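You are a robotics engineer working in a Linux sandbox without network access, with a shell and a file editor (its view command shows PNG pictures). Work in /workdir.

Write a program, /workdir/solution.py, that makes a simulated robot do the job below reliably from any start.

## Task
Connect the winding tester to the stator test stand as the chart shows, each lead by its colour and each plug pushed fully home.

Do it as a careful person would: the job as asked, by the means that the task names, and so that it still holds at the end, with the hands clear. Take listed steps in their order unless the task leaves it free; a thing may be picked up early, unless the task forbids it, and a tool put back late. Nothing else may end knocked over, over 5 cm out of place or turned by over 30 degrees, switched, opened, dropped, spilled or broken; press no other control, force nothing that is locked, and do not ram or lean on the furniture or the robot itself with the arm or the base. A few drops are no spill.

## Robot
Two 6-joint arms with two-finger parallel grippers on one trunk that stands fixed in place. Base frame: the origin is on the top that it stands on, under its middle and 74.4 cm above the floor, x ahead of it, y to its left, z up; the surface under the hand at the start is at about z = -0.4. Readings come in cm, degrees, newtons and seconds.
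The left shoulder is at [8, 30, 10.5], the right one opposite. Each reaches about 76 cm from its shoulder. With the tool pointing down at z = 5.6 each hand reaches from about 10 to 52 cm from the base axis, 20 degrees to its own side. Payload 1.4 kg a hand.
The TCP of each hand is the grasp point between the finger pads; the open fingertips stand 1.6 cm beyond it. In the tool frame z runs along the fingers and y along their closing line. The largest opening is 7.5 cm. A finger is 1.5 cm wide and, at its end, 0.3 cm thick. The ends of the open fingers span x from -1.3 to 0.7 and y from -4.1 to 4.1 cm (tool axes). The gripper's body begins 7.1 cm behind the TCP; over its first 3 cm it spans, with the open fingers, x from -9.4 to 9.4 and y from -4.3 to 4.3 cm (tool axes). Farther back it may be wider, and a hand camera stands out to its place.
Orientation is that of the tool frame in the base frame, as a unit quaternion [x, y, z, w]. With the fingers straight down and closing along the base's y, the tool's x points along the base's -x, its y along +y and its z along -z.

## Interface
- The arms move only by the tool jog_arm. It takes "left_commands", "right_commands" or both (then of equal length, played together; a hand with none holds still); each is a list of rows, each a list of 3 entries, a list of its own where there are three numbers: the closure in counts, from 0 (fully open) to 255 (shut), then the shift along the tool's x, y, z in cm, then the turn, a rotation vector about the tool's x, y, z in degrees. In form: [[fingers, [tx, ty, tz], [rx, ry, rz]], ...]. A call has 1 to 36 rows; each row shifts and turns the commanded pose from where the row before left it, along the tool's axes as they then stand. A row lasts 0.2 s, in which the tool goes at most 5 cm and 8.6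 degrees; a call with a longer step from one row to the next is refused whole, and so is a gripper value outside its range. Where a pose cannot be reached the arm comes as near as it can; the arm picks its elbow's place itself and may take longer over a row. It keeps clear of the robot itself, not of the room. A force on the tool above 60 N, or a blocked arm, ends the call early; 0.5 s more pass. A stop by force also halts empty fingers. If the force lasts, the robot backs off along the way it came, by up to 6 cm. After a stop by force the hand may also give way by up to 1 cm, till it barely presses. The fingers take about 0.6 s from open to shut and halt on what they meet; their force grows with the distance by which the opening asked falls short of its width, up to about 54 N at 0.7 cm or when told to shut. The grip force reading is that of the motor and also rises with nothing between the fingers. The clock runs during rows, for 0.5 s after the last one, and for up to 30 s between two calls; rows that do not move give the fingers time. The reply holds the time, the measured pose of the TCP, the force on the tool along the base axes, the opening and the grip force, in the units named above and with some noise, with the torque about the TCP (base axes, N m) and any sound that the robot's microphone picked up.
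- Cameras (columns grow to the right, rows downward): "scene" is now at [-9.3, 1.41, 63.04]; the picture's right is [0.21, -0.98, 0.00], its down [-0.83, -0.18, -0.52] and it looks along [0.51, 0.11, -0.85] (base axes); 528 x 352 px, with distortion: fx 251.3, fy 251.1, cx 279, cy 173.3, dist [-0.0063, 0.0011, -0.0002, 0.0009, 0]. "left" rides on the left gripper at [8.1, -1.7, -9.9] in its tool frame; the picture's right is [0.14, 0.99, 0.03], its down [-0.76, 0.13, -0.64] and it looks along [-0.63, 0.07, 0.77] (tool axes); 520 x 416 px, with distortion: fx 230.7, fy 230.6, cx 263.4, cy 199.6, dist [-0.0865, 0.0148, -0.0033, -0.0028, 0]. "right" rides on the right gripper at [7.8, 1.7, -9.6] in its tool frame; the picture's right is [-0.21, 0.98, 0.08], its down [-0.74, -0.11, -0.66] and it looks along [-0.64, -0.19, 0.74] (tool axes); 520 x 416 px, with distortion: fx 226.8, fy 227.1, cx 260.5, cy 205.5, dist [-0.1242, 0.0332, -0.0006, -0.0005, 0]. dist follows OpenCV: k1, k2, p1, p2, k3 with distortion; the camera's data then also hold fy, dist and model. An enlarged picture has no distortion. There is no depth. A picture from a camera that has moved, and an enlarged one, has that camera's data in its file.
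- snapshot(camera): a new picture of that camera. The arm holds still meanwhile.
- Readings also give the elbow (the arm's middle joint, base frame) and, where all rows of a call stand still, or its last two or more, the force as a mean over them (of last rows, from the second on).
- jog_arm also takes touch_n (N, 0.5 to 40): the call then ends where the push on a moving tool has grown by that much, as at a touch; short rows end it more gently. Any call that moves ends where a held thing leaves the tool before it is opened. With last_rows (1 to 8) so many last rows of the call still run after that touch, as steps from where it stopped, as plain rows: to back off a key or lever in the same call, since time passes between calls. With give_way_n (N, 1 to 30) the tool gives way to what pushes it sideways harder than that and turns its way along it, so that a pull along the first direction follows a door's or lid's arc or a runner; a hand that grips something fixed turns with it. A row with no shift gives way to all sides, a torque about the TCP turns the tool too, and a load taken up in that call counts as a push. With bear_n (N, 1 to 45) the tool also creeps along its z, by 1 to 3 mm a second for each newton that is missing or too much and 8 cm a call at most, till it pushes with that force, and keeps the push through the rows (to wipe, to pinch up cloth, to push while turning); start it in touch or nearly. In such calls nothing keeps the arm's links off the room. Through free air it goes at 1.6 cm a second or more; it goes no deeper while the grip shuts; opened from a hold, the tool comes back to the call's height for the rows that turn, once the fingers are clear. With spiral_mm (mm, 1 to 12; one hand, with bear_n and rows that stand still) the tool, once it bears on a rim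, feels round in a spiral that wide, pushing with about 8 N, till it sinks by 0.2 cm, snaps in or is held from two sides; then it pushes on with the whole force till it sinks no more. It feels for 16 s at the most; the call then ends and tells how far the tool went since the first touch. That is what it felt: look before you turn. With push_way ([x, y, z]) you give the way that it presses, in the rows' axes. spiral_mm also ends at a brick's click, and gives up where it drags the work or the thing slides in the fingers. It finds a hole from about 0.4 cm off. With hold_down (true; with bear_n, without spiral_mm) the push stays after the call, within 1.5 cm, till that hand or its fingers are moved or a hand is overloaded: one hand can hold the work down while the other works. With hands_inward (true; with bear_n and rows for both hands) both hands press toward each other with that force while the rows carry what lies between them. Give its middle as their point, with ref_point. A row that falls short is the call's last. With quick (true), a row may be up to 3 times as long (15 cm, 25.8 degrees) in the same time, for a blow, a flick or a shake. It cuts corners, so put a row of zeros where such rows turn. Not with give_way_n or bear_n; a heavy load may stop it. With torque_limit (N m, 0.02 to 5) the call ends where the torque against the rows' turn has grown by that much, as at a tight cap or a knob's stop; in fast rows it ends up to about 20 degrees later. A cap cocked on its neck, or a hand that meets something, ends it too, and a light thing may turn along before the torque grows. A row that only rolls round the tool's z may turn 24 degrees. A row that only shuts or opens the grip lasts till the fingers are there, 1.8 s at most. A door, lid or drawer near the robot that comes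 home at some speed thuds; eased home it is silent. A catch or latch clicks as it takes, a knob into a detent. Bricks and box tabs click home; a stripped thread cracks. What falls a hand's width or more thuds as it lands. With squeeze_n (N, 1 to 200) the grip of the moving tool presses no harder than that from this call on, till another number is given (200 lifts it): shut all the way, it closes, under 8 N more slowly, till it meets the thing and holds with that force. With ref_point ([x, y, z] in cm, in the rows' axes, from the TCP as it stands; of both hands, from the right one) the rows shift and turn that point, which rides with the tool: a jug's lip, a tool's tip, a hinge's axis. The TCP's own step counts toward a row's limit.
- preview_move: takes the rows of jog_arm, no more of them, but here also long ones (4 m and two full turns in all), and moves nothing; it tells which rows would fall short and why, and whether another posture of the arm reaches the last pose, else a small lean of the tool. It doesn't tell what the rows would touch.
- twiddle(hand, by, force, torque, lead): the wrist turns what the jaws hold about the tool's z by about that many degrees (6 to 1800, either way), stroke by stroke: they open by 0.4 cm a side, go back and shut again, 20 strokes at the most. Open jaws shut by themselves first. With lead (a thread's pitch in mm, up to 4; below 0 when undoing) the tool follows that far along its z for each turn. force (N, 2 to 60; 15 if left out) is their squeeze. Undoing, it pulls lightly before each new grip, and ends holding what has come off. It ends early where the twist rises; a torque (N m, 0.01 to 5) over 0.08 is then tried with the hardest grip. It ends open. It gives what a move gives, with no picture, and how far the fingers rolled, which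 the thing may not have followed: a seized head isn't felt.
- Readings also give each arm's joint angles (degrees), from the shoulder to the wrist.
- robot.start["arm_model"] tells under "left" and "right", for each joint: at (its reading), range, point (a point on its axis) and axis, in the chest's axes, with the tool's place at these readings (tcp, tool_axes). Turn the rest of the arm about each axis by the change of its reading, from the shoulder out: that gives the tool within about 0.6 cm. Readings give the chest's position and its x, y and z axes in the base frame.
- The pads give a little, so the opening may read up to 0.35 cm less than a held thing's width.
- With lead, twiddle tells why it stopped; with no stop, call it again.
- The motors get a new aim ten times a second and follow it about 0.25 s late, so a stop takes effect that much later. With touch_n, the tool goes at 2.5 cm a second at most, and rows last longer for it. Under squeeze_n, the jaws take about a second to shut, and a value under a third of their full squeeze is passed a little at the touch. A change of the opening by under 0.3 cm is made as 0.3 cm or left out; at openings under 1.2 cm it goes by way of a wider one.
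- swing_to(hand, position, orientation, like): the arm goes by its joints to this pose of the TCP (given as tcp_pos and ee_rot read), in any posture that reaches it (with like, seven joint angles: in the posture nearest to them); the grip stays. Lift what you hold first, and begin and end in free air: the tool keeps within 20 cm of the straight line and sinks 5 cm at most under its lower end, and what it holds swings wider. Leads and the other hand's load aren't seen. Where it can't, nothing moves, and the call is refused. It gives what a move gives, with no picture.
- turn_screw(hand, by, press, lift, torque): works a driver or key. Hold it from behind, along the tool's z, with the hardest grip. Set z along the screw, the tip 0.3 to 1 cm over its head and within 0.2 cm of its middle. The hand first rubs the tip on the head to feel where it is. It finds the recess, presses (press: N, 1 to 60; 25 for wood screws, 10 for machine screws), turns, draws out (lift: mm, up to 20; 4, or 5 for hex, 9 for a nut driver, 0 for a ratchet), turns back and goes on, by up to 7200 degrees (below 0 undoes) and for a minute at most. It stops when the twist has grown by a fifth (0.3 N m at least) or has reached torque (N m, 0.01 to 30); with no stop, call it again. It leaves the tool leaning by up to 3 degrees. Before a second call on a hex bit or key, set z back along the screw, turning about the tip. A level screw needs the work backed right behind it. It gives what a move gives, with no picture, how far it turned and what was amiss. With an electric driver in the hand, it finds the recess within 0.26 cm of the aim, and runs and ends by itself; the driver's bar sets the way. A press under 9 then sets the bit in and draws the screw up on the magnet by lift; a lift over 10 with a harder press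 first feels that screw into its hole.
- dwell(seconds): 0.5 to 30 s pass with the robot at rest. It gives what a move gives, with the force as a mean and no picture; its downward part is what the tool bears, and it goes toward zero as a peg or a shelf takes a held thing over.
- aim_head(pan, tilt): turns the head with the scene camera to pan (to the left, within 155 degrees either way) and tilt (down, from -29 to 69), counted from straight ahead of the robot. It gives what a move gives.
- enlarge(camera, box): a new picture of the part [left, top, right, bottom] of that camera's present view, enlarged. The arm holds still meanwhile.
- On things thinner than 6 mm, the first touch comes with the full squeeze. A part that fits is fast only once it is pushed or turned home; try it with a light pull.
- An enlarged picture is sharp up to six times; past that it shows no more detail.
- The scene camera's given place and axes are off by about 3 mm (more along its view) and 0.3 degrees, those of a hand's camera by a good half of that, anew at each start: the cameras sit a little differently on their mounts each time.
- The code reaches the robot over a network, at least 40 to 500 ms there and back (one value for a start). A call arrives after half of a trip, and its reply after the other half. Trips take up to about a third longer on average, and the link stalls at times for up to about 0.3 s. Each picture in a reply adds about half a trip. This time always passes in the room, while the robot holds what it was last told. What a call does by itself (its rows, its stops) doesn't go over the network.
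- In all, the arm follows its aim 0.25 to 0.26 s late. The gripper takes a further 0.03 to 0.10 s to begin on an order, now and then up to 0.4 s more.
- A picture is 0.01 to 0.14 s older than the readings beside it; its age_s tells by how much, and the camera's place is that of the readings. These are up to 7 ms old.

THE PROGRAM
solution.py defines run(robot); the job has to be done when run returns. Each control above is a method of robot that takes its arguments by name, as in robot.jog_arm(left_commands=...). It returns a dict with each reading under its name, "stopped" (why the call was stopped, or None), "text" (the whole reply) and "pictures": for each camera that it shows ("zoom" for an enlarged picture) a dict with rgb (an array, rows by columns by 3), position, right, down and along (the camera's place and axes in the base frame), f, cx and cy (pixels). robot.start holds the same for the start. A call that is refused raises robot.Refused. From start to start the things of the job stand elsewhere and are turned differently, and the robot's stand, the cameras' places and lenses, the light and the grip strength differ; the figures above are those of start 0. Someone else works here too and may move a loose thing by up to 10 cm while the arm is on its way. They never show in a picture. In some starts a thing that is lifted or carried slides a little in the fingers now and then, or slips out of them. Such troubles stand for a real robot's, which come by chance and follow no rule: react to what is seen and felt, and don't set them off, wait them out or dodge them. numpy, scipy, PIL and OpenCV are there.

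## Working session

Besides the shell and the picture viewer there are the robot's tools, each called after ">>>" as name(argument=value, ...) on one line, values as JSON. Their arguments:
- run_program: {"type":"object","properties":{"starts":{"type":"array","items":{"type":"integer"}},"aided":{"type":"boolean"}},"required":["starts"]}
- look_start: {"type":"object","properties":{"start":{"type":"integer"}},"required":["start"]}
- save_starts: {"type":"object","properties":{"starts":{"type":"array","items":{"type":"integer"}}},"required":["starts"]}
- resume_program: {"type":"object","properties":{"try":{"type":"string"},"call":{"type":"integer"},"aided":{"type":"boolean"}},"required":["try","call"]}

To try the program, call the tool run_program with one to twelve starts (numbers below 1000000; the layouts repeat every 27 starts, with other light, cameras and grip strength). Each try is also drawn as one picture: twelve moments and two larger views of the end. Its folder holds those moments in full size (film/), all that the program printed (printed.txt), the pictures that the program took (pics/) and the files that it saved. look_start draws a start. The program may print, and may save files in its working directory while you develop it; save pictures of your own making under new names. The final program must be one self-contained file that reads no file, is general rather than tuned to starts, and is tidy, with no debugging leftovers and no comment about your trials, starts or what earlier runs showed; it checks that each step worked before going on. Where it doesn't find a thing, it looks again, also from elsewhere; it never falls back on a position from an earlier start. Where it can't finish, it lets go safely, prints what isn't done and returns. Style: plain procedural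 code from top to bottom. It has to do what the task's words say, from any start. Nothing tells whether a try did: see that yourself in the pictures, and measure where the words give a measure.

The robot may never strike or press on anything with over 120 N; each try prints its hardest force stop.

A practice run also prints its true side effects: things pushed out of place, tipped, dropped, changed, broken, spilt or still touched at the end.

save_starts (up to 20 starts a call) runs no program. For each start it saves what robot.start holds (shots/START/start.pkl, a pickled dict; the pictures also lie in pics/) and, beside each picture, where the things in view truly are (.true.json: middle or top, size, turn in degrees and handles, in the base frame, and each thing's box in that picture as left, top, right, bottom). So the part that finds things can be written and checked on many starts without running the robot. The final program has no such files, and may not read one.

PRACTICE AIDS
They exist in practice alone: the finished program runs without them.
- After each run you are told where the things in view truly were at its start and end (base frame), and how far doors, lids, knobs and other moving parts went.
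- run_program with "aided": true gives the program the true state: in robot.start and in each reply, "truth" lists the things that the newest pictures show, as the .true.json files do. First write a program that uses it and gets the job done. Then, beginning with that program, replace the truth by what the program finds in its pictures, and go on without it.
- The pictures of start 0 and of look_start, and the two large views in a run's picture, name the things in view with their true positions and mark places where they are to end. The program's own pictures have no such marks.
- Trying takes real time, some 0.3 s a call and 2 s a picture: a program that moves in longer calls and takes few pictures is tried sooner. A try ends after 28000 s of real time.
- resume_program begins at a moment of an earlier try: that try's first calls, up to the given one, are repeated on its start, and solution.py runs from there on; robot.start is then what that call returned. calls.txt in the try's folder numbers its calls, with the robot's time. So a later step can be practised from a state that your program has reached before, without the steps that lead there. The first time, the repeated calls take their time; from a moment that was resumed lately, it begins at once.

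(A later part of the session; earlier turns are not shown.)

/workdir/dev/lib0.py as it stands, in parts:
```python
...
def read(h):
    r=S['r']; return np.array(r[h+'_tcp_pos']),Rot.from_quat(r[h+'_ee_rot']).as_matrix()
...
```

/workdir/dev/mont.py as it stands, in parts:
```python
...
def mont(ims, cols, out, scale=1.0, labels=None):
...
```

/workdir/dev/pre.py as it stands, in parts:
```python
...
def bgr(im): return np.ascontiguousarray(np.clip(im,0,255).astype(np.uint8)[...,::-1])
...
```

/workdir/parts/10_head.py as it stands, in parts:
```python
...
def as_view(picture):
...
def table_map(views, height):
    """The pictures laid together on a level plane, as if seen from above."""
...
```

```bash
cd /workdir && cat parts/40_arms.py parts/50_looking.py
```

```text
# ---------------------------------------------------------------- the arms
# Each arm has the maker's model, in which rows are commanded, and a fitted one,
# which tells where the hand truly is among the things that the head camera has seen.

def read_pose(reply, hand):
    return np.array(reply[f"{hand}_tcp_pos"], float), Rotation.from_quat(reply[f"{hand}_ee_rot"]).as_matrix()


def new_arm(start, hand):
    given = start["arm_model"][hand]
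    chest = np.array(start["chest position"], float), np.array(start["chest axes"], float).T
    moving = np.linalg.norm(given["axis"], axis=1) > 0.5
    tool = np.array(given["tcp"], float), Rotation.from_matrix(np.transpose(given["tool_axes"])).as_matrix()
    model = {"at": np.array(given["at"])[moving], "range": np.array(given["range"])[moving],
             "points": place(chest, given["point"])[moving],
             "axes": unit(np.array(given["axis"])[moving] @ chest[1].T), "tool": chain(chest, tool)}
    return {"model": model, "fitted": model, "moving": moving, "sightings": [],
            "mount": chain(invert(read_pose(start, hand)), as_view(start["pictures"][hand])["pose"]),
            "aim": model["at"], "lead": np.outer([-1, 1], FRICTION), "gauged": False,
            "opening": FULL_OPENING, "held": None}


def forward(model, joints):
    """For rows of joint angles: the tool's positions, its axes, and their change with each joint."""
    joints = np.atleast_2d(joints)
    position, axes = np.zeros((len(joints), 3)), np.eye(3)
    anchors, hinges = [], []
    for axis, point, angles in zip(model["axes"], model["points"], (joints - model["at"]).T):
        anchors.append(position + axes @ point)
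        axes = axes @ turn(np.outer(angles, axis))
        hinges.append(axes @ axis)
        position = anchors[-1] - axes @ point
    position, axes = chain((position, axes), model["tool"])
    shifts = np.radians(np.cross(hinges, position - np.array(anchors)))
    return position, axes, np.concatenate([shifts, hinges], -1).transpose(1, 2, 0)


def pose_at(model, joints):
    position, axes, _ = forward(model, joints)
    return position[0], axes[0]


def solve(model, poses):
    """Joint angles for a list of tool poses, and how many degrees each keeps from the joints' limits."""
    positions, axes = np.array([pose[0] for pose in poses]), np.array([pose[1] for pose in poses])
    joints = np.tile(model["at"], (len(poses), 1))
    low, high = model["range"].T
    for _ in range(30):
        position, turned, rates = forward(model, joints)
        error = np.c_[positions - position, turn_vector(axes @ turned.transpose(0, 2, 1))]
        if np.abs(error).max() < 1e-3:
            break
        back = rates.transpose(0, 2, 1)
        step = np.linalg.solve(back @ rates + 1e-4 * np.eye(6), back @ error[..., None])[..., 0]
        joints = joints + step / np.maximum(np.abs(step).max(1, keepdims=True) / 20, 1)
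        joints = np.c_[np.clip(joints, low, high)[:, :5], wrap(joints[:, 5])]
    room = np.minimum(joints - low, high - joints).min(1)
    return joints, np.where(np.abs(error).max(1) < 0.05, room, -90.0)


def read_joints(cell, hand):
    """The joint readings, sharpened by the finer reading of the tool's position."""
    arm = cell[hand]
    joints = np.array(cell["reply"][f"{hand}_joint angles"], float)[arm["moving"]]
    position, _, rates = forward(arm["model"], joints)
    return joints + np.linalg.pinv(rates[0, :3]) @ (read_pose(cell["reply"], hand)[0] - position[0])


def tool_pose(cell, hand):
    return pose_at(cell[hand]["fitted"], read_joints(cell, hand))


def hand_axes(yaw, tilt, lean=0.0):
    """Fingers down, their sloping side facing yaw, their tips swung forward by tilt and leftward by lean."""
    return turn([0, 0, yaw]) @ turn([lean, 0, 0]) @ turn([0, 180 - tilt, 0])


def add_sighting(cell, hand, camera):
    """Refits the arm's model to one more sighting of where its camera truly is."""
    arm = cell[hand]
    arm["sightings"].append((read_joints(cell, hand), chain(camera, invert(arm["mount"]))))
    joints, tools = zip(*arm["sightings"])

    def fitted(errors):
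        model, shift = arm["model"], errors[6:9]
        return {**model, "at": model["at"] - errors[:6], "points": model["points"] + shift,
                "tool": nudge((model["tool"][0] + shift, model["tool"][1]), errors[9:])}

    def misfit(errors):
        position, axes, _ = forward(fitted(errors), joints)
        shifts = np.array([tool[0] for tool in tools]) - position
        turns = turn_vector(np.array([tool[1] for tool in tools]) @ axes.transpose(0, 2, 1))
        return np.r_[np.arcsinh(np.r_[shifts / 0.15, turns / 0.4]).ravel(), errors / ARM_DOUBT]

    fit = least_squares(misfit, np.zeros(15))
    note("arm fit", hand, fit.x, fit.cost)  #DBG
    arm["fitted"] = fitted(fit.x)


def drive(cell, hand, path, pace=3.0, rest=0):
    """Leads the arm's aim through these joint angles at pace cm a row. False if the robot stopped it."""
    arm = cell[hand]
    corners = [arm["aim"], *path]
    aims = [arm["aim"]]
    for first, last in zip(corners, corners[1:]):
        fine = np.linspace(first, last, 60)
        position, axes, _ = forward(arm["model"], fine)
        turns = np.linalg.norm(turn_vector(axes[1:] @ axes[:-1].transpose(0, 2, 1)), axis=1)
        cost = np.r_[0, np.cumsum(np.maximum(np.linalg.norm(np.diff(position, axis=0), axis=1) / pace,
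                                             turns / min(7.5, 3 * pace)) + 1e-9)]
        marks = np.linspace(0, cost[-1], int(np.ceil(cost[-1])) + 1)[1:]
        aims.extend(first + np.outer(np.interp(marks, cost, np.linspace(0, 1, 60)), last - first))
    poses = list(zip(*forward(arm["model"], aims + [aims[-1]] * rest)[:2]))
    closure = round(255 * (1 - arm["opening"] / FULL_OPENING))
    steps = [chain(invert(before), after) for before, after in zip(poses, poses[1:])]
    rows = [[closure, shift.round(6).tolist(), turn_vector(axes).round(6).tolist()] for shift, axes in steps]
    for first in range(0, len(rows), 36):
        cell["reply"] = cell["robot"].jog_arm(**{f"{hand}_commands": rows[first:first + 36]})
        if cell["reply"]["stopped"]:
            note("STOPPED", hand, cell["reply"]["stopped"])  #DBG
            arm.update(aim=read_joints(cell, hand), gauged=False)
            return False
    arm["aim"] = aims[-1]
    note("    drive", hand[0], len(rows), "q", read_joints(cell, hand).round(), "lead", arm["aim"] - read_joints(cell, hand), "tcp", cell["reply"][hand + "_tcp_pos"], "F", cell["reply"][hand + "_contact_force"], "w", cell["reply"][hand + "_width"], *[l for l in cell["reply"]["text"].splitlines() if not l.startswith(("left_", "right_", "chest", "head", "time")) and "allow a turn" not in l])  #DBG
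    return True


def set_fingers(cell, hand, opening):
    """Opens or shuts the fingers and tells the width that they come to."""
    cell[hand]["opening"] = opening
    drive(cell, hand, [], rest=4)
    return cell["reply"][f"{hand}_width"]


def leads(arm, ways):
    """How far the aim has to run ahead of each joint that is to turn this way (-1, 0 or 1)."""
    return arm["lead"].mean(0) + ways * (arm["lead"][1] - arm["lead"][0]) / 2


def move(cell, hand, path, pace=3.0):
    """Like drive, but makes up for the joints' friction."""
    corners = np.array([read_joints(cell, hand), *path])
    ways = np.clip(np.diff(corners, axis=0) / 0.3, -1, 1)
    aims = [joints + leads(cell[hand], 0.85 * way)
            for first, last, way in zip(corners, corners[1:], ways) for joints in (first, last)]
    return drive(cell, hand, aims, pace, rest=2)


def settle(cell, hand, goal, within, tries=4):
    """Creeps up on these joint angles till no joint leaves the tool off by more than within cm."""
    arm = cell[hand]
    levers = np.maximum(np.linalg.norm(forward(arm["model"], goal)[2][0, :3], axis=0), 0.1)
    for _ in range(tries):
        before = read_joints(cell, hand)
        ways = np.sign(goal - before) * (np.abs(goal - before) * levers > within)
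        if not ways.any():
            break
        aim = np.where(ways, goal, before) + leads(arm, ways)
        if not drive(cell, hand, [before + leads(arm, 0), aim], rest=3):
            break
        ahead = aim - read_joints(cell, hand)
        note("  settle", hand, goal - before, "->", goal - read_joints(cell, hand), "lead", ahead)  #DBG
        for row, way in enumerate((-1, 1)):
            learnt = np.clip(ahead, way * FRICTION - 1.0, way * FRICTION + 1.0)
            arm["lead"][row] += np.where(ways == way, 0.8 * (learnt - arm["lead"][row]), 0)


def gauge(cell, hand):
    """Rocks all joints in free air to learn their friction and where the robot's aim lies."""
    arm = cell[hand]
    middle, rock = arm["aim"], 4.0 * np.array([1, 1, -1, 1, 1, 1])
    behind = []
    for way in (1, -1):
        if not drive(cell, hand, [middle - way * rock / 2, middle + way * rock], pace=1.0, rest=3):
            return
        behind.append(arm["aim"] - read_joints(cell, hand))
    arm.update(aim=arm["aim"] - np.mean(behind, axis=0), gauged=True,
               lead=np.outer([-1, 1], np.abs(behind[0] - behind[1]) / 2))
    note("gauge", hand, np.mean(behind, axis=0), arm["lead"][1])  #DBG


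# ---------------------------------------------------------------- keeping clear

def hand_cloud(arm, opening):
    """Points on the fingers, the gripper's body, its motor and its camera, in the tool's frame."""
    points = []
    for up in np.arange(0, 6.7, 1.1):
        ahead = np.interp(up, *FINGER_SLOPE)
        points += [(FINGER_CORNER[0] - along, side * (opening / 2 + 0.3 + 0.33 * up), FINGER_CORNER[2] - up)
                   for along in (0, ahead / 2, ahead) for side in (-1, 1)]
    points += itertools.product((-9.4, -6, -3, 0), (-4.6, 0, 4.6), (-5.5, -9.5))
    points += [(3.3 * x - 4.4, 3.3 * y, z) for x, y in circle(6) for z in (-14, -20)]
    points += list(place(arm["mount"], list(itertools.product((-1.6, 1.6), (-1.6, 1.6), (0, -2.6)))))
    return np.array(points, float)


def device_boxes(device):
    """Boxes (pose, low corner, high corner) that hold a device."""
    boxes = [([0, -DEVICE_WIDTH / 2, 0], [DEVICE_DEPTH, DEVICE_WIDTH / 2, PANEL_HEIGHT[device["kind"]]])]
    if device["kind"] == "stand":
        boxes += [([1.0, -10, 0], [DEVICE_DEPTH, 10, 10]), ([3.5, -6.5, 0], [DEVICE_DEPTH, 6.5, STATOR_HEIGHT])]
    return [(device["pose"], *((np.array(box) - SOCKET_HEIGHT * UP) * device["scale"])) for box in boxes]


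def box_distance(box, points):
    local = place(invert(box[0]), points)
    beyond = np.maximum(box[1] - local, local - box[2])
    return np.linalg.norm(np.maximum(beyond, 0), axis=-1) + np.minimum(beyond.max(-1), 0)


def room_at(cell, points):
    """How far points are from the devices, the trunk and the arms' feet."""
    distances = [box_distance(box, points) for device in cell["devices"].values() for box in device_boxes(device)]
    distances.append(np.linalg.norm(points[..., :2], axis=-1) - 7.0)
    for hand in HANDS:
        foot = cell[hand]["model"]["points"][0]
        distances.append(np.maximum(np.linalg.norm((points - foot)[..., :2], axis=-1) - 6.5, points[..., 2] - 16))
    return np.min(distances, axis=0)


def clearance(cell, hand, joints, opening):
    """For rows of joint angles, how near the hand and its plug come to anything but the bench."""
    arm = cell[hand]
    cloud = hand_cloud(arm, opening)
    if arm["held"]:
        cloud = np.r_[cloud, place(arm["held"], [[PLUG_HALF[0] + PIN_LENGTH, 0, 0]])]
    position, axes, _ = forward(arm["fitted"], joints)
    return room_at(cell, position[:, None] + cloud @ axes.transpose(0, 2, 1)).min(1)


def shifted(pose, shift):
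    return pose[0] + shift, pose[1]


def travel(cell, hand, goal, pace=3.5):
    """Takes the tool to a pose, on the lowest way that keeps clear. False if it didn't get there."""
    arm = cell[hand]
    here, now = tool_pose(cell, hand), read_joints(cell, hand)
    best = -np.inf, None
    for rise, back in ((0, 0), (3, 0), (2, 4), (7, 0), (6, 7), (12, 0), (12, 7), (18, 0)):
        top = min(here[0][2], goal[0][2]) + rise
        vias = [shifted(pose, [-back, 0, max(top - pose[0][2], 0)]) for pose in (here, goal)] if rise else []
        path, room = solve(arm["fitted"], vias + [goal])
        if room.min() < 0:
            continue
        fine = np.concatenate([np.linspace(first, last, 25) for first, last in zip([now, *path], path)])
        clear = clearance(cell, hand, fine, arm["opening"])
        heights = forward(arm["fitted"], fine)[0][:, 2]
        spare = min(clear.min() - min(2.5, clear[0], clear[-1]),
                    heights.min() - min(cell["table"] + 6, heights[0], heights[-1]))
        if spare > best[0]:
            best = spare, path
        if spare > -0.3:
            break
    note("  travel", hand, best[0], rise, room.min(), goal[0])  #DBG
    return best[0] > -2.0 and move(cell, hand, best[1], pace)


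def glide(cell, hand, goal, pace=1.5, within=None):
    """Takes the tool to a pose in a straight line. False if it didn't get there."""
    here = tool_pose(cell, hand)
    change = gap(here, goal)
    count = int(np.linalg.norm(change[:3]) // 5) + 1
    path, room = solve(cell[hand]["fitted"], [(here[0] + share * change[:3], turn(share * change[3:]) @ here[1])
                                              for share in np.arange(1, count + 1) / count])
    if room.min() < 0 or not move(cell, hand, path, pace):
        return False
    if within:
        settle(cell, hand, path[-1], within, 2)
    return True


def park(cell, hand):
    """Takes a hand up and out of the head camera's view of the work."""
    goal = np.array(PARKED) * [1, SIDE[hand], 1], hand_axes(30 * SIDE[hand], 35)
    if np.linalg.norm(tool_pose(cell, hand)[0] - goal[0]) > 5:
        travel(cell, hand, goal, 4.5)
    if not cell[hand]["gauged"]:
        gauge(cell, hand)


# ---------------------------------------------------------------- looking

def snapshot(cell, camera):
    view = as_view(cell["robot"].snapshot(camera=camera)["pictures"][camera])
    view["id"] = STAT["pics"]  #DBG
    if camera in HANDS:
        view["pose"] = chain(tool_pose(cell, camera), cell[camera]["mount"])
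    cell["lenses"][camera] = view
    return view


def close_up(cell, camera, point, span):
    """An enlarged picture that shows span cm from side to side round a point."""
    lens = cell["lenses"][camera]
    if camera in HANDS:
        lens = {**lens, "pose": chain(tool_pose(cell, camera), cell[camera]["mount"])}
    size = np.array(lens["image"].shape[1::-1])
    depth = max((point - lens["pose"][0]) @ lens["pose"][1][:, 2], 1.0)
    box = np.ceil(size * np.clip(span * lens["f"][0] / depth / size[0], 1 / 6, 0.9))
    corner = np.clip(project(lens, point) - box / 2, 0, size - box).round()
    reply = cell["robot"].enlarge(camera=camera, box=np.r_[corner, corner + box].astype(int).tolist())
    view = as_view(reply["pictures"]["zoom"])
    view["id"] = STAT["pics"]  #DBG
    return {**view, "pose": lens["pose"]}


def scan_bench(cell):
    """Enlarged pictures of the head camera that together show the whole work place."""
    return [close_up(cell, "scene", np.array([x, y, cell["table"]]), 52) for x in (43, 19) for y in (32, 0, -32)]


def survey_devices(cell, views):
    """Finds both devices in the head camera's pictures. False if one is missing."""
    found = find_socket_rows(cell, views)
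    for kind, device in found.items():
        if measure_panel(cell, device, close_up(cell, "scene", device["pose"][0] + UP, 31)):
            cell["devices"][kind] = device
    if len(cell["devices"]) < 2:
        return False
    cell["scale"] = np.mean([device["scale"] for device in cell["devices"].values()])
    return True


def calibrate(cell, hand, device):
    """Shows a panel to the hand's camera from several sides, to learn where the hand truly is."""
    arm = cell[hand]
    arm["opening"] = FULL_OPENING
    for back, aside, up, yaw, tilt in ((11, 0, 9, 0, 20), (10, 6, 5, -25, 25), (10, -6, 5, 25, 25), (7, 0, 4, 0, 38)):
        if travel(cell, hand, chain(device["pose"], (np.array([-back, aside, up]), hand_axes(yaw, tilt)))):
            camera = locate_camera(device, snapshot(cell, hand), 1.5 if arm["sightings"] else 5.0)
            note("sighting", hand, camera is not None, STAT)  #DBG
            if camera:
                add_sighting(cell, hand, chain(device["pose"], camera))
    return len(arm["sightings"]) > 1
```

```bash
cd /workdir && cat dev/build.py dev/prelude.py dev/x0.py dev/e6.py dev/e8.py dev/e9.py dev/pre.py dev/fits.py dev/pics.py
```

```text
import sys,glob
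mode=sys.argv[1] if len(sys.argv)>1 else 'dev'
s=''.join(open(f).read() for f in sorted(glob.glob('/workdir/parts/*.py')))
if mode=='final': s=''.join(l for l in s.splitlines(True) if not l.rstrip().endswith('#DBG')).rstrip()+'\n'
else:
    if mode!='dev': s+=''.join(open(f).read() for f in sys.argv[1:])
    s+=open('/workdir/dev/prelude.py').read()
compile(s,'solution.py','exec'); open('/workdir/solution.py','w').write(s); print(mode,len(s.splitlines()),'lines')
import pickle as _pk, time as _tm, traceback as _tb
np.set_printoptions(precision=2,suppress=True,linewidth=250)
STAT={'calls':0,'pics':0}; _KEPT=[]; _ST={'t':0.0,'truth':{}}
def _fmt(a): return f'{a:.2f}' if isinstance(a,(float,np.floating)) else str(a)
def note(*a):
    _ST['f'].write(f"[{STAT['calls']} {_ST['t']:.0f}s] "+' '.join(_fmt(x) for x in a)+'\n'); _ST['f'].flush()
def _slim(x):
    if isinstance(x,dict): return {k:_slim(v) for k,v in x.items() if k!='image'}
    return x
def keep(kind,**k): _KEPT.append(dict(_slim(k),kind=kind,call=STAT['calls']))
class _Proxy:
    def __init__(s,r): s._r=r; s.start=r.start; s.Refused=r.Refused
    def __getattr__(s,n):
        def f(**k):
            STAT['calls']+=1
            o=getattr(s._r,n)(**k); _ST['t']=o.get('time_s',_ST['t'])
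            STAT['pics']+=bool(o.get('pictures'))
            T=o.get('truth')
            if T and o.get('pictures'): _ST['truth']=T['things'] if isinstance(T,dict) else T
            return o
        return f
_run=run
def run(robot):
    _ST['f']=open('log.txt','w'); t=_tm.time()
    try: _run(_Proxy(robot))
    except Exception: note(_tb.format_exc()); print(_tb.format_exc()[-600:])
    note('END real',_tm.time()-t,'cpu',_tm.process_time())
    _pk.dump(_KEPT,open('kept.pkl','wb'))
def setup(robot):
    cell={'robot':robot,'reply':robot.start,'table':-0.55,'devices':{},'lenses':{c:as_view(p) for c,p in robot.start['pictures'].items()}}
    for h in HANDS: cell[h]=new_arm(robot.start,h)
    for h in HANDS: park(cell,h)
    robot.aim_head(pan=0,tilt=55); snapshot(cell,'scene')
    views=scan_bench(cell); survey_devices(cell,views)
    return cell
def xfind(cell,colour):
    views=scan_bench(cell); z=cell['table']+PLUG_HALF[2]*cell['scale']
    im,seen=table_map(views,z); out=[]
    for sc,pose in plug_candidates(likeness(blur(im,1),colour)*seen,z)[:4]:
        v=max(views,key=lambda v:resample(v,pose[0][None,None])[1].item())
        p,q=fit_plug(cell,v,colour,pose,[.5,.5,.02,3,3,10],.5)
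        if q>.6: out.append(p)
    return out
def grip_pose(cell,flip,tilt,along,up):
    axes=hand_axes(flip,tilt)
    return np.array([along,0,up-PLUG_HALF[2]*cell['scale']])-axes@FINGER_CORNER,axes
def level(p): return p[0],turn([0,0,heading(p[1][:,0])])
def xtake(cell,h,colour,plug,grip):
    arm=cell[h]; arm['opening']=4.0
    note('travel',travel(cell,h,shifted(chain(level(plug),grip),5*UP)))
    plug,q=fit_plug(cell,close_up(cell,h,plug[0],11),colour,level(plug),[1,1,1,2,2,5],2.0); note('hover',plug[0],turn_vector(plug[1]),q)
    glide(cell,h,shifted(chain(level(plug),grip),1.8*UP),within=.15)
    plug,q=fit_plug(cell,close_up(cell,h,plug[0],8),colour,level(plug),[.4,.4,.4,2,2,3],.8); note('low',plug[0],turn_vector(plug[1]),q)
    arm['opening']=2.8
    glide(cell,h,chain(level(plug),grip),.7,within=.06)
    rel=chain(invert(tool_pose(cell,h)),level(plug)); note('rel',rel[0],invert(grip)[0],cell['reply'][h+'_contact_force'])
    fit_plug(cell,close_up(cell,h,plug[0],6),colour,level(plug),[.4,.4,.4,2,2,3],.8)
    note('width',set_fingers(cell,h,0)); arm['held']=rel[0]*[1,0,1],turn([0,turn_vector(grip[1]@rel[1])[1],0])@grip[1].T
    glide(cell,h,shifted(tool_pose(cell,h),5*UP))
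    return xheld(cell,h,colour)
def xheld(cell,h,colour):
    arm=cell[h]; tool=tool_pose(cell,h); g=chain(tool,arm['held'])
    p,q=fit_plug(cell,close_up(cell,h,g[0],5),colour,g,[.4,.3,.3,.3,.05,.05],.6)
    arm['held']=chain(invert(tool),p); note('held',arm['held'][0],turn_vector(hand_axes(0,40)@arm['held'][1]),q)

import pickle
def xsave(cell,name,**k):
    note('SAVE',name); pickle.dump(({k:v for k,v in cell.items() if k!='robot'},k),open(name+'.pkl','wb'))
def xload(robot,path):
    cell,k=pickle.load(open(path,'rb')); cell['robot']=robot; return cell,k
def xforce(arm,q,f,at):
    p,R,J=forward(arm['fitted'],q)
    return (np.degrees(J[0,:3].T@f)/100+J[0,3:].T@np.cross(R[0]@at,f)/100)/STIFFNESS
def run(robot):
    cell=setup(robot)
    for h,k in (('left','tester'),('right','stand')):
        calibrate(cell,h,cell['devices'][k]); park(cell,h)
    for h,k,colour,idx in (('right','stand','red',1),):
        o=HANDS[h=='left']; dev=cell['devices'][k]; arm=cell[h]
        plug=max(xfind(cell,colour),key=lambda p:p[0][1]*SIDE[h]); note('plug',plug[0],heading(plug[1][:,0]))
        grip=grip_pose(cell,0,0,-.5,.4)
        note(solve(arm['fitted'],[chain(level(plug),grip)]))
        xtake(cell,h,colour,plug,grip)
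        spot=np.array([31 if h=='right' else 33,-22 if h=='right' else 20,plug[0][2]]),turn([0,0,SIDE[h]*10])
        travel(cell,h,shifted(chain(spot,grip),4*UP)); glide(cell,h,chain(spot,grip),within=.1)
        set_fingers(cell,h,3); glide(cell,h,shifted(tool_pose(cell,h),5*UP)); arm['held']=None; park(cell,h)
        plug=max(xfind(cell,colour),key=lambda p:p[0][1]*SIDE[h]); note('plug',plug[0],heading(plug[1][:,0]))
        xtake(cell,h,colour,plug,grip_pose(cell,0,40,-.4,.1))
        sock=socket_places(dev)[idx]; L=(PLUG_HALF[0]+PIN_LENGTH)*cell['scale']
        want=lambda back:chain((sock-[L+back,0,0],np.eye(3)),invert(arm['held']))
        travel(cell,h,chain(dev['pose'],want(3)))
        note('side',travel(cell,o,chain(dev['pose'],(sock+[-11,13*SIDE[o],4],hand_axes(-60*SIDE[o],35)))))
        xsave(cell,'cell')
def run(robot):
    cell,_=xload(robot,'/workdir/runs/012_start0/cell.pkl')
    h,o,colour,idx='right','left','red',1; dev=cell['devices']['stand']; arm=cell[h]
    sock=socket_places(dev)[idx]; L=(PLUG_HALF[0]+PIN_LENGTH)*cell['scale']
    want=lambda back:chain((sock-[L+back,0,0],np.eye(3)),invert(arm['held']))
    def look():
        cam=locate_camera(dev,snapshot(cell,h),1.0); tool=tool_pose(cell,h)
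        panel=chain(chain(tool,arm['mount']),invert(cam))
        rel=chain(invert(panel),chain(tool,arm['held'])); note('tip',place(rel,[L,0,0])-sock,turn_vector(rel[1]),'panel',gap(dev['pose'],panel))
        close_up(cell,o,place(dev['pose'],sock-[1.5,0,0]),7)
        return panel
    xheld(cell,h,colour)
    for back in (1.,.4,.3):
        panel=look()
        settle(cell,h,solve(arm['fitted'],[chain(panel,want(back))])[0][0],.04,2)
    panel=look()
    q0=solve(arm['fitted'],[chain(panel,want(1))])[0][0]
    for back,F in ((0,0),(-.2,1),(-.5,1),(-.9,1),(-1.3,1),(-1.7,1),(-1.7,3),(-1.7,5),(-1.7,7),(-1.7,9),(-1.7,12)):
        q=solve(arm['fitted'],[chain(panel,want(back))])[0][0]
        p,R,J=forward(arm['fitted'],q); f=panel[1][:,0]*F
        tau=np.degrees(J[0,:3].T@f)/100+J[0,3:].T@np.cross(R[0]@arm['held'][0],f)/100
        drive(cell,h,[q+leads(arm,np.clip((q-q0)/.1,-1,1))+tau/STIFFNESS],pace=.5,rest=3)
        note('push',back,F,cell['reply'].get(h+'_mean force')); look()
    drive(cell,h,[read_joints(cell,h)+leads(arm,0)],pace=1,rest=2)
    set_fingers(cell,h,2.8); xsave(cell,'cell')
    close_up(cell,o,place(dev['pose'],sock-[2,0,0]),10)
def run(robot):
    cell,_=xload(robot,'/workdir/runs/013_start0/cell.pkl')
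    h,o,colour,idx='right','left','red',1; dev=cell['devices']['stand']; arm=cell[h]
    sock=socket_places(dev)[idx]; L=(PLUG_HALF[0]+PIN_LENGTH)*cell['scale']
    want=lambda back:chain((sock-[L+back,0,0],np.eye(3)),invert(arm['held']))
    def look():
        cam=locate_camera(dev,snapshot(cell,h),1.0); tool=tool_pose(cell,h)
        panel=chain(chain(tool,arm['mount']),invert(cam))
        rel=chain(invert(panel),chain(tool,arm['held'])); note('tip',place(rel,[L,0,0])-sock,turn_vector(rel[1]),'panel',gap(dev['pose'],panel))
        return panel
    set_fingers(cell,h,0); xheld(cell,h,colour); panel=look()
    for F in (3,6,8,10,12,15):
        q0,q=solve(arm['fitted'],[chain(panel,want(-.1)),chain(panel,want(-1.3))])[0]; ways=np.clip((q-q0)/.1,-1,1)
        drive(cell,h,[q0+leads(arm,-ways)],pace=.7,rest=2); look()
        drive(cell,h,[q+leads(arm,ways)+xforce(arm,q,panel[1][:,0]*F,arm['held'][0]),q+leads(arm,ways)],pace=4.9,rest=2)
        note('pulse',F); snap='snap' in cell['reply']['text']; panel=look()
        if snap: note(cell['reply'].keys()); break
import pickle,sys,json,os,glob,time
sys.path.insert(0,'/workdir/dev')
import numpy as np, cv2
from mont import mont
np.set_printoptions(precision=2,suppress=True,linewidth=200)
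STAT={}; VERB=[True]; KEPT=[]
def note(*a):
    if VERB[0]: print(*a)
def keep(kind,**k): KEPT.append(dict(k,kind=kind))
for f in sorted(glob.glob('/workdir/parts/*.py')): exec(compile(open(f).read(),f,'exec'))
def bgr(im): return np.ascontiguousarray(np.clip(im,0,255).astype(np.uint8)[...,::-1])
def draw_fit(k,size=240,span=3.2,gain=1.0):
    v=k['view']; c=project(v,k['pose'][0]); per=v['f'][0]/((k['pose'][0]-v['pose'][0])@v['pose'][1][:,2]); z=size/(2*span*per)
    M=np.array([[z,0,size/2-z*c[0]],[0,z,size/2-z*c[1]]])
    im=bgr(255*(np.clip(cv2.warpAffine(v['image'],M,(size,size),flags=cv2.INTER_CUBIC),0,255)/255)**gain); T=lambda p:tuple(((np.asarray(p)*z+M[:,2])*16).round().astype(int).tolist())
    pts,_=outline(v,k['pose'],plug_cloud(k['scale']))
    for p in project(v,place(k['pose'],pts)): cv2.circle(im,T(p),8,(255,255,255),-1,cv2.LINE_AA,4)
    for p,w in zip(k['edges'],k['weight']):
        if w>.3: cv2.circle(im,T(p),8,(255,0,255),-1,cv2.LINE_AA,4)
    cv2.circle(im,T(project(v,place(k['pose'],[(PLUG_HALF[0]+PIN_LENGTH)*k['scale'],0,0]))),32,(255,255,0),1,cv2.LINE_AA,4)
    return im
def load_run(d):
    K=pickle.load(open(d+'/kept.pkl','rb'))
    return K
def pic_file(d,i):
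    return sorted([f for f in glob.glob(d+'/pics/*.png') if not os.path.basename(f).startswith('000_')],key=lambda f:int(os.path.basename(f).split('_')[0]))[i-1]
def with_image(d,v):
    if 'image' not in v: v['image']=cv2.imread(pic_file(d,v['id']))[...,::-1].astype(np.float32)
    return v
exec(open('/workdir/dev/pre.py').read())
d=sys.argv[1]; a,b=int(sys.argv[2]),int(sys.argv[3])
K=[k for k in load_run(d) if k['kind']=='fit' and a<=k['call']<=b]
if len(sys.argv)>4: K=[k for k in K if eval(sys.argv[4])]
for k in K: with_image(d,k['view'])
mont([draw_fit(k,300,2.2,.7) for k in K],6,'view/m1.png',1,[k['call'] for k in K])
import sys,glob,os
sys.path.insert(0,'/workdir/dev')
from mont import mont
import cv2,numpy as np
# pics.py run cols scale call call ... (r suffix: turn by 180)
d=sys.argv[1]
calls=[int(l.split()[0]) for l in open(d+'/calls.txt') if 'snap' in l or 'enl' in l]
F=sorted([f for f in glob.glob(d+'/pics/*.png') if not os.path.basename(f).startswith('000_')],key=lambda f:int(os.path.basename(f).split('_')[0]))
ims=[];labs=[]
for a in sys.argv[4:]:
    r=a.endswith('r'); a=a.rstrip('r'); lo,hi=(map(int,a.split('-')) if '-' in a else (int(a),int(a)))
    for c in calls:
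        if lo<=c<=hi and calls.index(c)<len(F):
            im=cv2.imread(F[calls.index(c)]); im=(255*(im/255)**.75).astype(np.uint8); ims.append(im[::-1,::-1] if r else im); labs.append(c)
mont(ims,int(sys.argv[2]),'/workdir/view/m2.png',float(sys.argv[3]),labs)
```

View /workdir/start0/pics/000_scene.png

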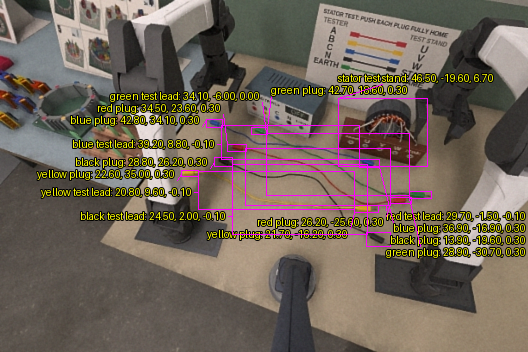

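```bash
cd /workdir && ls runs view shots | head -150 && cat runs/012_start0/log.txt | cut -c1-260 | head -90
```

```text
runs:
003_start0
004_start0
005_start0
005_start1
005_start10
005_start11
005_start14
005_start22
005_start23
005_start3
005_start4
005_start5
005_start7
005_start9
006_start4
007_start10
008_start10
009_start0
010_start0
011_start0
012_start0
013_start0
014_start0
015_start0

shots:
0
1
10
11
12
13
14
15
17
18
19
2
20
21
22
23
24
25
26
27
28
29
3
30
31
32
33
34
35
36
37
4
43
5
54
6
7
8
9

view:
m1.png
m2.png
[0 0s]   travel left 6.17 0 16.82 [26. 42. 25.]
[1 3s]     drive l 10 q [-31. -25.  98.  71.  89.  -1.] lead [-0.67  0.02  0.62 -0.69  0.06 -0.28] tcp [25.77, 41.61, 25.19] F [1.4, -0.5, 4.0] w 7.50
[2 5s]     drive l 7 q [-28. -21.  95.  74.  92.   2.] lead [ 0.4   0.48 -0.86  0.76  0.48  0.52] tcp [26.25, 41.44, 24.85] F [-3.2, 0.6, -4.9] w 7.50
[3 7s]     drive l 7 q [-35. -29. 102.  68.  85.  -5.] lead [-0.26 -0.31  0.73 -0.95 -0.35 -0.38] tcp [25.15, 42.42, 25.05] F [1.7, -1.6, 3.1] w 7.50
[3 7s] gauge left [ 0.07  0.09 -0.07 -0.1   0.07  0.07] [0.33 0.4  0.79 0.86 0.41 0.45]
[3 7s]   travel right 6.68 0 16.84 [ 26. -42.  25.]
[4 10s]     drive r 10 q [-31. -25.  98.  72.  90.  -1.] lead [-0.94  0.12  0.62 -0.8  -0.94 -0.8 ] tcp [25.61, -41.75, 25.21] F [1.7, 2.0, 3.1] w 7.50
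[5 12s]     drive r 7 q [-28. -21.  96.  74.  93.   2.] lead [ 0.15  0.57 -1.    0.75  0.47  0.19] tcp [26.24, -41.36, 24.81] F [-2.7, 0.2, -5.2] w 7.50
[6 14s]     drive r 7 q [-35. -29. 102.  67.  86.  -5.] lead [-0.64 -0.21  0.65 -0.73 -1.16 -0.72] tcp [25.12, -42.54, 25.08] F [2.6, 0.9, 4.2] w 7.50
[6 14s] gauge right [-0.25  0.18 -0.17  0.01 -0.35 -0.26] [0.4  0.39 0.82 0.74 0.82 0.46]
[15 15s] panel tester [ 47.25  13.85 -17.41   0.98] 0.08 0.13
[16 15s] panel stand [ 41.13 -18.67  -5.79   0.97] 0.06 0.13
[16 15s]   travel left 5.06 0 32.75 [36.75 17.14 12.25]
[17 23s]     drive l 13 q [ 23.   4. 100.  55.  92.   5.] lead [ 0.24  0.52 -0.73 -0.85  0.65  0.49] tcp [36.64, 17.08, 12.31] F [-4.8, 2.2, -3.0] w 7.50
[18 23s] sighting left True {'calls': 18, 'pics': 10, 'marks': 58, 'kept': 35, 'good': 34, 'med': 0.01}
[18 23s] arm fit left [-0.46  0.47 -0.1   1.29  1.61 -2.07  0.41  0.09  0.11 -0.03  0.02 -0.   -0.06  0.38  0.12] 1.71
[18 23s]   travel left 2.80 0 46.11 [39.5  22.57  8.25]
[19 26s]     drive l 7 q [ 10.   4. 111.  42.  75. -28.] lead [-0.11 -1.22  0.83 -0.48 -0.51 -0.52] tcp [39.45, 21.66, 8.12] F [4.7, -1.5, 1.2] w 7.50
[20 26s] sighting left True {'calls': 20, 'pics': 11, 'marks': 58, 'kept': 30, 'good': 30, 'med': 0.008}
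[20 26s] arm fit left [-0.45  0.61 -0.19  1.36  1.43 -2.2   0.48  0.12  0.06 -0.01  0.05 -0.   -0.05  0.22  0.09] 2.52
[20 26s]   travel left 2.28 0 42.25 [35.91 11.12  8.25]
[21 30s]     drive l 10 q [ 37.   7. 107.  45. 105.  43.] lead [ 0.43  0.52 -0.8   1.05  0.62  0.81] tcp [35.53, 9.91, 8.58] F [-2.4, 3.4, -1.2] w 7.50
[22 30s] sighting left True {'calls': 22, 'pics': 12, 'marks': 58, 'kept': 32, 'good': 31, 'med': 0.01}
[22 30s] arm fit left [-0.75  0.76 -0.38  1.67  1.27 -2.36  0.56  0.    0.07 -0.   -0.02 -0.   -0.24  0.07  0.21] 3.61
[22 30s]   travel left 1.80 0 51.29 [40.57 15.94  7.25]
[23 33s]     drive l 7 q [ 24.  -1. 123.  18.  93.   7.] lead [-0.2  -1.25  0.94 -0.88 -0.76 -0.58] tcp [40.15, 14.94, 7.33] F [4.2, -2.7, 0.5] w 7.50
[24 33s] sighting left True {'calls': 24, 'pics': 13, 'marks': 58, 'kept': 34, 'good': 33, 'med': 0.012}
[24 33s] arm fit left [-0.63  0.74 -0.31  1.7   1.24 -2.33  0.62  0.03  0.04  0.02 -0.01 -0.02 -0.24  0.04  0.2 ] 4.85
[24 33s]   travel left 1.32 0 18.12 [26. 42. 25.]
[25 37s]     drive l 12 q [-31. -26.  99.  70.  88.   1.] lead [-1.44  0.25 -0.74  1.08 -1.15 -1.3 ] tcp [26.27, 41.25, 25.63] F [0.5, -2.1, -2.3] w 7.50
[25 37s]   travel right 4.11 0 28.89 [ 30.18 -17.56  12.23]
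[26 40s]     drive r 12 q [ 29.  -8. 111.  59. 101.  33.] lead [ 0.23  0.54  0.95 -0.8   0.76  0.9 ] tcp [30.17, -17.52, 12.44] F [1.1, -0.1, 1.8] w 7.50
[27 40s] sighting right True {'calls': 27, 'pics': 14, 'marks': 17, 'kept': 11, 'good': 11, 'med': 0.007}
[27 40s] arm fit right [-0.    0.2  -0.2  -0.73  0.    0.74  0.16  0.1   0.03 -0.01  0.02  0.    0.1   0.09  0.03] 0.26
[27 40s]   travel right 2.78 0 29.55 [ 31.78 -11.69   8.23]
[28 43s]     drive r 7 q [ 41.   4. 109.  58. 114.  69.] lead [ 0.16  0.92 -1.12 -0.18  0.56  0.69] tcp [31.23, -12.08, 8.3] F [-2.9, -3.6, -1.9] w 7.50
[29 43s] sighting right True {'calls': 29, 'pics': 15, 'marks': 17, 'kept': 9, 'good': 9, 'med': 0.007}
[29 43s] arm fit right [ 0.13  0.48 -0.33 -0.72  0.35  0.96  0.14  0.12  0.01  0.02  0.02 -0.01 -0.11 -0.05  0.03] 1.23
[29 43s]   travel right 1.78 0 44.66 [ 30.57 -23.63   8.23]
[30 46s]     drive r 10 q [ 14. -18. 130.  43.  87.  -6.] lead [-0.45 -0.17  0.46 -0.58 -0.59 -0.7 ] tcp [29.93, -23.82, 8.11] F [3.2, 2.4, 1.7] w 7.50
[31 46s] sighting right True {'calls': 31, 'pics': 16, 'marks': 17, 'kept': 8, 'good': 8, 'med': 0.008}
[31 46s] arm fit right [ 0.1   0.58 -0.37 -0.72  0.35  0.85  0.13  0.1   0.03  0.03  0.03 -0.02 -0.2  -0.04  0.01] 1.81
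[31 46s]   travel right 1.68 0 42.95 [ 34.16 -17.96   7.23]
[32 49s]     drive r 7 q [ 30. -13. 132.  29. 111.  29.] lead [ 0.38  1.23  0.33 -0.61  1.12  1.04] tcp [33.51, -18.37, 7.33] F [1.1, -0.6, 2.7] w 7.50
[33 49s] sighting right True {'calls': 33, 'pics': 17, 'marks': 17, 'kept': 14, 'good': 14, 'med': 0.007}
[33 49s] arm fit right [ 0.05  0.54 -0.3  -0.74  0.35  0.88  0.15  0.12  0.01  0.05  0.03 -0.02 -0.18 -0.08  0.02] 2.54
[33 49s]   travel right 1.92 0 15.99 [ 26. -42.  25.]
[34 52s]     drive r 11 q [-33. -25.  98.  72.  88.  -3.] lead [ 0.31 -0.05 -0.88  0.76 -0.17 -0.2 ] tcp [25.38, -41.99, 24.93] F [0.3, 1.0, -3.6] w 7.50
[40 52s] plug [ 26.84 -25.04   0.13] -73.33
[40 52s] (array([[  1.4 ,  -5.86, 136.38,  50.2 ,  89.61,  73.89]]), array([37.8]))
[40 52s]   travel right 0.90 0 25.01 [ 26.84 -25.04   6.35]
[41 58s]     drive r 11 q [  1. -10. 128.  63.  90.  73.] lead [ 0.43  0.2   0.68 -0.32  0.4   0.98] tcp [26.26, -25.29, 6.34] F [-0.1, -1.0, 2.4] w 4.00
[41 58s] travel True
[42 58s] hover [ 26.63 -25.42  -0.28] [ -3.26   1.55 -72.42] 0.83
[43 60s]     drive r 6 q [  0.  -8. 134.  54.  90.  72.] lead [-0.23  0.76  0.7  -0.74 -0.55 -0.43] tcp [26.01, -25.54, 2.96] F [-0.1, 1.6, 2.4] w 4.00
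[44 60s] low [ 26.64 -25.4   -0.14] [ -3.     0.87 -72.88] 0.83
[45 63s]     drive r 6 q [  0.  -7. 138.  49.  90.  72.] lead [ 0.27  0.95  0.31 -0.29  0.27  0.79] tcp [25.98, -25.57, 1.21] F [-0.9, -0.1, 2.5] w 2.81
[46 64s]     drive r 5 q [  0.  -7. 138.  50.  90.  72.] lead [ 0.    1.05 -1.22  0.42  0.01  0.01] tcp [25.71, -25.57, 1.24] F [-4.3, 0.9, -0.4] w 2.81
[46 64s]   settle right [ 0.14  0.62 -0.39  0.34  0.04  0.4 ] -> [ 0.15  0.66 -0.39 -0.32  0.05  0.41] lead [ 0.    1.05 -1.22  0.42  0.01  0.01]
[47 66s]     drive r 5 q [  0.  -6. 137.  50.  90.  72.] lead [-0.    0.95 -1.18 -0.98  0.    0.09] tcp [25.85, -25.57, 1.17] F [-5.2, 0.8, 0.1] w 2.81
[47 66s]   settle right [ 0.15  0.66 -0.39 -0.32  0.05  0.41] -> [ 0.14  0.03 -0.05 -0.24  0.05  0.5 ] lead [-0.    0.95 -1.18 -0.98  0.    0.09]
[47 66s] rel [-0.    0.16  1.23] [-0.    0.    1.22] [-5.2, 0.8, 0.1]
[49 68s]     drive r 4 q [  0.  -6. 137.  50.  90.  72.] lead [ 0.01  0.76 -1.02 -1.03 -0.01  0.1 ] tcp [25.9, -25.58, 1.17] F [-4.6, 0.2, 0.2] w 1.28
[49 68s] width 1.28
[50 71s]     drive r 8 q [  0. -10. 129.  63.  90.  72.] lead [-0.   -0.15 -1.11  0.32  0.    0.  ] tcp [25.82, -25.58, 6.17] F [0.6, 1.8, -2.4] w 1.28
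[51 71s] held [-0.1  -0.16  1.27] [ -0.   -40.12  -0.01] 0.41
[51 71s]   travel right 0.00 0 27.59 [ 31.   -22.     5.35]
[52 74s]     drive r 12 q [ 14.   8. 112.  60.  90.  23.] lead [ 0.22  1.04 -0.98 -0.4   0.46 -0.63] tcp [30.64, -22.13, 5.57] F [-5.2, -1.8, -2.1] w 1.26
[53 76s]     drive r 6 q [ 13.  11. 118.  51.  90.  23.] lead [ 0.02  0.95  0.93 -0.83  0.06 -0.23] tcp [30.64, -22.26, 1.64] F [-0.3, 0.4, 2.5] w 1.26
[54 78s]     drive r 5 q [ 13.  11. 118.  51.  90.  23.] lead [ 0.09  0.38  0.73 -0.27  0.1   0.  ] tcp [30.44, -22.32, 1.58] F [3.1, 1.5, 2.1] w 1.26
[54 78s]   settle right [ 0.15  0.11  0.25 -0.    0.06  0.08] -> [ 0.25  0.21 -0.09 -0.05  0.16  0.08] lead [ 0.09  0.38  0.73 -0.27  0.1   0.  ]
[55 80s]     drive r 5 q [ 14.  11. 118.  51.  90.  23.] lead [ 0.31  0.22 -0.14 -0.2   0.02 -0.01] tcp [30.44, -22.16, 1.58] F [-1.9, -0.7, 0.7] w 1.26
[55 80s]   settle right [ 0.25  0.21 -0.09 -0.05  0.16  0.08] -> [-0.09  0.16 -0.02 -0.02  0.19  0.07] lead [ 0.31  0.22 -0.14 -0.2   0.02 -0.01]
[56 81s]     drive r 4 q [ 14.  11. 118.  52.  90.  23.] lead [ 0.3   0.24 -0.1  -0.58 -0.27 -0.11] tcp [30.33, -22.26, 1.62] F [-1.4, -1.6, 0.6] w 2.96
[57 84s]     drive r 8 q [ 13.   8. 110.  63.  90.  23.] lead [ 0.21 -0.81 -0.73  0.36 -0.02  0.01] tcp [30.45, -22.35, 6.5] F [-0.6, -0.7, -2.7] w 2.96
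[57 84s]   travel right 0.00 0 15.99 [ 26. -42.  25.]
[58 86s]     drive r 10 q [-32. -24.  97.  72.  89.  -3.] lead [-0.11 -0.52  0.26  0.3  -0.56 -0.2 ] tcp [25.65, -42.1, 25.52] F [0.3, 2.4, -3.0] w 2.96
[64 86s] plug [ 31.15 -23.16   0.13] -34.20
[64 86s]   travel right 0.57 0 38.60 [ 30.33 -22.61   6.02]
[65 92s]     drive r 12 q [ 32. -15. 136.  41. 125.  59.] lead [ 0.34  0.3   0.96 -0.69  1.2   1.07] tcp [29.87, -22.83, 5.9] F [0.1, -0.7, 1.8] w 3.96
[65 92s] travel True
[66 92s] hover [ 31.05 -23.23   0.19] [ -0.34  -0.83 -34.28] 0.86
[67 94s]     drive r 6 q [ 32. -13. 142.  33. 125.  59.] lead [ 0.22  0.98  0.67 -0.64  1.1   0.94] tcp [29.76, -23.0, 2.9] F [-0.7, 0.6, 3.0] w 3.96
[68 94s] low [ 31.08 -23.3    0.22] [ -0.3   -0.47 -34.69] 0.74
[69 97s]     drive r 6 q [ 32. -11. 145.  29. 126.  59.] lead [-0.    1.06  0.79 -1.49  0.97  0.75] tcp [29.59, -23.12, 1.16] F [-1.3, 1.3, 6.4] w 2.75
[70 99s]     drive r 5 q [ 32. -11. 144.  29. 125.  59.] lead [ 0.11  1.14  0.96 -1.64  1.1   0.31] tcp [29.59, -23.2, 1.16] F [-2.2, 2.1, 5.4] w 2.75
[70 99s]   settle right [-0.02  0.22  0.18 -0.67  0.27  0.36] -> [ 0.13  0.2   0.21 -0.71  0.28  0.67] lead [ 0.11  1.14  0.96 -1.64  1.1   0.31]
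[71 100s]     drive r 5 q [ 32. -11. 145.  29. 125.  59.] lead [-0.02  1.3   1.1  -2.04  1.35  1.02] tcp [29.6, -23.19, 1.15] F [-1.0, 2.7, 8.3] w 2.75
[71 100s]   settle right [ 0.13  0.2   0.21 -0.71  0.28  0.67] -> [ 0.14  0.2   0.18 -0.65  0.3   0.56] lead [-0.02  1.3   1.1  -2.04  1.35  1.02]
[71 100s] rel [-0.2   0.14  1.41] [-0.18  0.    1.31] [-1.0, 2.7, 8.3]
```

```bash
cd /workdir && cat dev/mont.py && cat dev/b7.py && python3 -c "
import pickle
P=pickle.load(open('dev/poses.pkl','rb')); print(type(P)); 
k=list(P)[:2]; print(k); print(str(P[k[0]])[:800])
"; ls shots/0; ls shots/0/* | head; ls runs/012_start0
```

```text
import sys, cv2, numpy as np
def mont(ims, cols, out, scale=1.0, labels=None):
    ims=[cv2.imread(i) if isinstance(i,str) else i for i in ims]
    if scale!=1: ims=[cv2.resize(i,None,fx=scale,fy=scale,interpolation=cv2.INTER_CUBIC if scale>1 else cv2.INTER_AREA) for i in ims]
    h=max(i.shape[0] for i in ims); w=max(i.shape[1] for i in ims)
    rows=(len(ims)+cols-1)//cols
    M=np.zeros((rows*h,cols*w,3),np.uint8)
    for k,i in enumerate(ims):
        if i.ndim==2: i=cv2.cvtColor(i,cv2.COLOR_GRAY2BGR)
        i=np.ascontiguousarray(i).copy()
        if labels: cv2.putText(i,str(labels[k]),(3,14),0,0.5,(0,255,255),1,cv2.LINE_AA)
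        M[k//cols*h:k//cols*h+i.shape[0],k%cols*w:k%cols*w+i.shape[1]]=i
    cv2.imwrite(out,M)
if __name__=='__main__':
    mont(sys.argv[4:],int(sys.argv[2]),sys.argv[1],float(sys.argv[3]),labels=[s[-28:] for s in sys.argv[4:]])
exec(open('/workdir/dev/pre.py').read())
VERB[0]=False; ims=[]
for s in (0,14,22):
    L=pickle.load(open(f'runs/005_start{s}/log.pkl','rb'))
    views=[as_view(e[3]) for e in L if e[1]=='tile']
    T={t['name']:t for e in L if e[0]!='state' for t in (e[5]['things'] if isinstance(e[5],dict) else e[5])}
    cell={'table':T['red plug']['foot_top_z'][0]}
    d=find_socket_rows(cell,views)['stand']; v=[as_view(l[3]) for l in L if l[1]=='stand'][0]; measure_panel(cell,d,v)
    st=pickle.load(open(f'shots/{s}/start.pkl','rb'))
    for v in (v,as_view(st['pictures']['right'])):
        im=cv2.resize(bgr(255*(v['image']/255)**.6),None,fx=1.5,fy=1.5)
        def poly(P,c): cv2.polylines(im,[(project(v,place(d['pose'],(np.array(P,float)-SOCKET_HEIGHT*UP)*d['scale']))*1.5).astype(np.int32)],True,c,1,cv2.LINE_AA)
        for x in (5,11.5): poly([[x,5.8*a,8.8+5.8*b] for a,b in circle(40)],(0,255,255))
        poly([[0,12,7.4],[0,-12,7.4],[2.2,-12,7.4],[2.2,12,7.4]],(0,255,0)); poly([[0,12,1.1],[0,-12,1.1],[13,-12,1.1],[13,12,1.1]],(255,255,0))
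        ims.append(im)
mont([ims[0],ims[2],ims[4],ims[5]],2,'view/m1.png')
<class 'dict'>
[(0, 'left'), (0, 'right')]
[((array([29.35, 13.36,  8.85]), array([[-0.97167632,  0.00325727,  0.23629331],
       [ 0.00468496,  0.99997401,  0.00548078],
       [-0.23626931,  0.00643257, -0.97166632]])), (array([30.01864908, 14.49282129,  8.75120758]), array([[-0.97552188,  0.02389015,  0.21860083],
       [ 0.03689857,  0.99776999,  0.05561962],
       [-0.21678459,  0.06232421, -0.97422797]])), {'stopped': None, 'text': "time_s: 11.8\nleft_tcp_pos: [29.35, 13.36, 8.85]\nleft_ee_rot: [0.002, 0.993, 0.003, 0.119]\nleft_contact_force: [-1.9, 2.3, -2.0]\nleft_mean force: [-2.92, 2.78, -1.96]\nleft_ft_torque: [-0.01, 0.04, -0.03]\nleft_width: 7.5\nleft_grip_force: 0.0\nleft_joint angles: [35.3, 1.3, 0.0, 110.6, 57.0, 98.1, 34.2]\nleft_elbow: [8.11, 28.5, 36.89]\nright_tcp_pos: [24.47, -36.79, 16.33]\nright_ee_rot: [
pics
start.pkl
shots/0/start.pkl

shots/0/pics:
000_left.json
000_left.png
000_left.true.json
000_right.json
000_right.png
000_right.true.json
000_scene.json
calls.txt
cell.pkl
film
film.png
kept.pkl
log.txt
pics
printed.txt
solution.py
```

```bash
cd /workdir && cat > dev/c1.py <<'EOF'
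exec(open('/workdir/dev/pre.py').read())
ims=[];labs=[]
for s in [int(a) for a in sys.argv[1:]]:
    st=pickle.load(open(f'shots/{s}/start.pkl','rb'))
    v=as_view(st['pictures']['scene'])
    im,seen=table_map([v],0)
    ims.append(cv2.resize(bgr(im),None,fx=.55,fy=.55,interpolation=cv2.INTER_AREA)); labs.append(s)
mont(ims,3,'view/m1.png',1,labs)
EOF
python3 dev/c1.py 0 1 2 3 4 5 6 7 8 9 10 11
```

```text
(no output)
```

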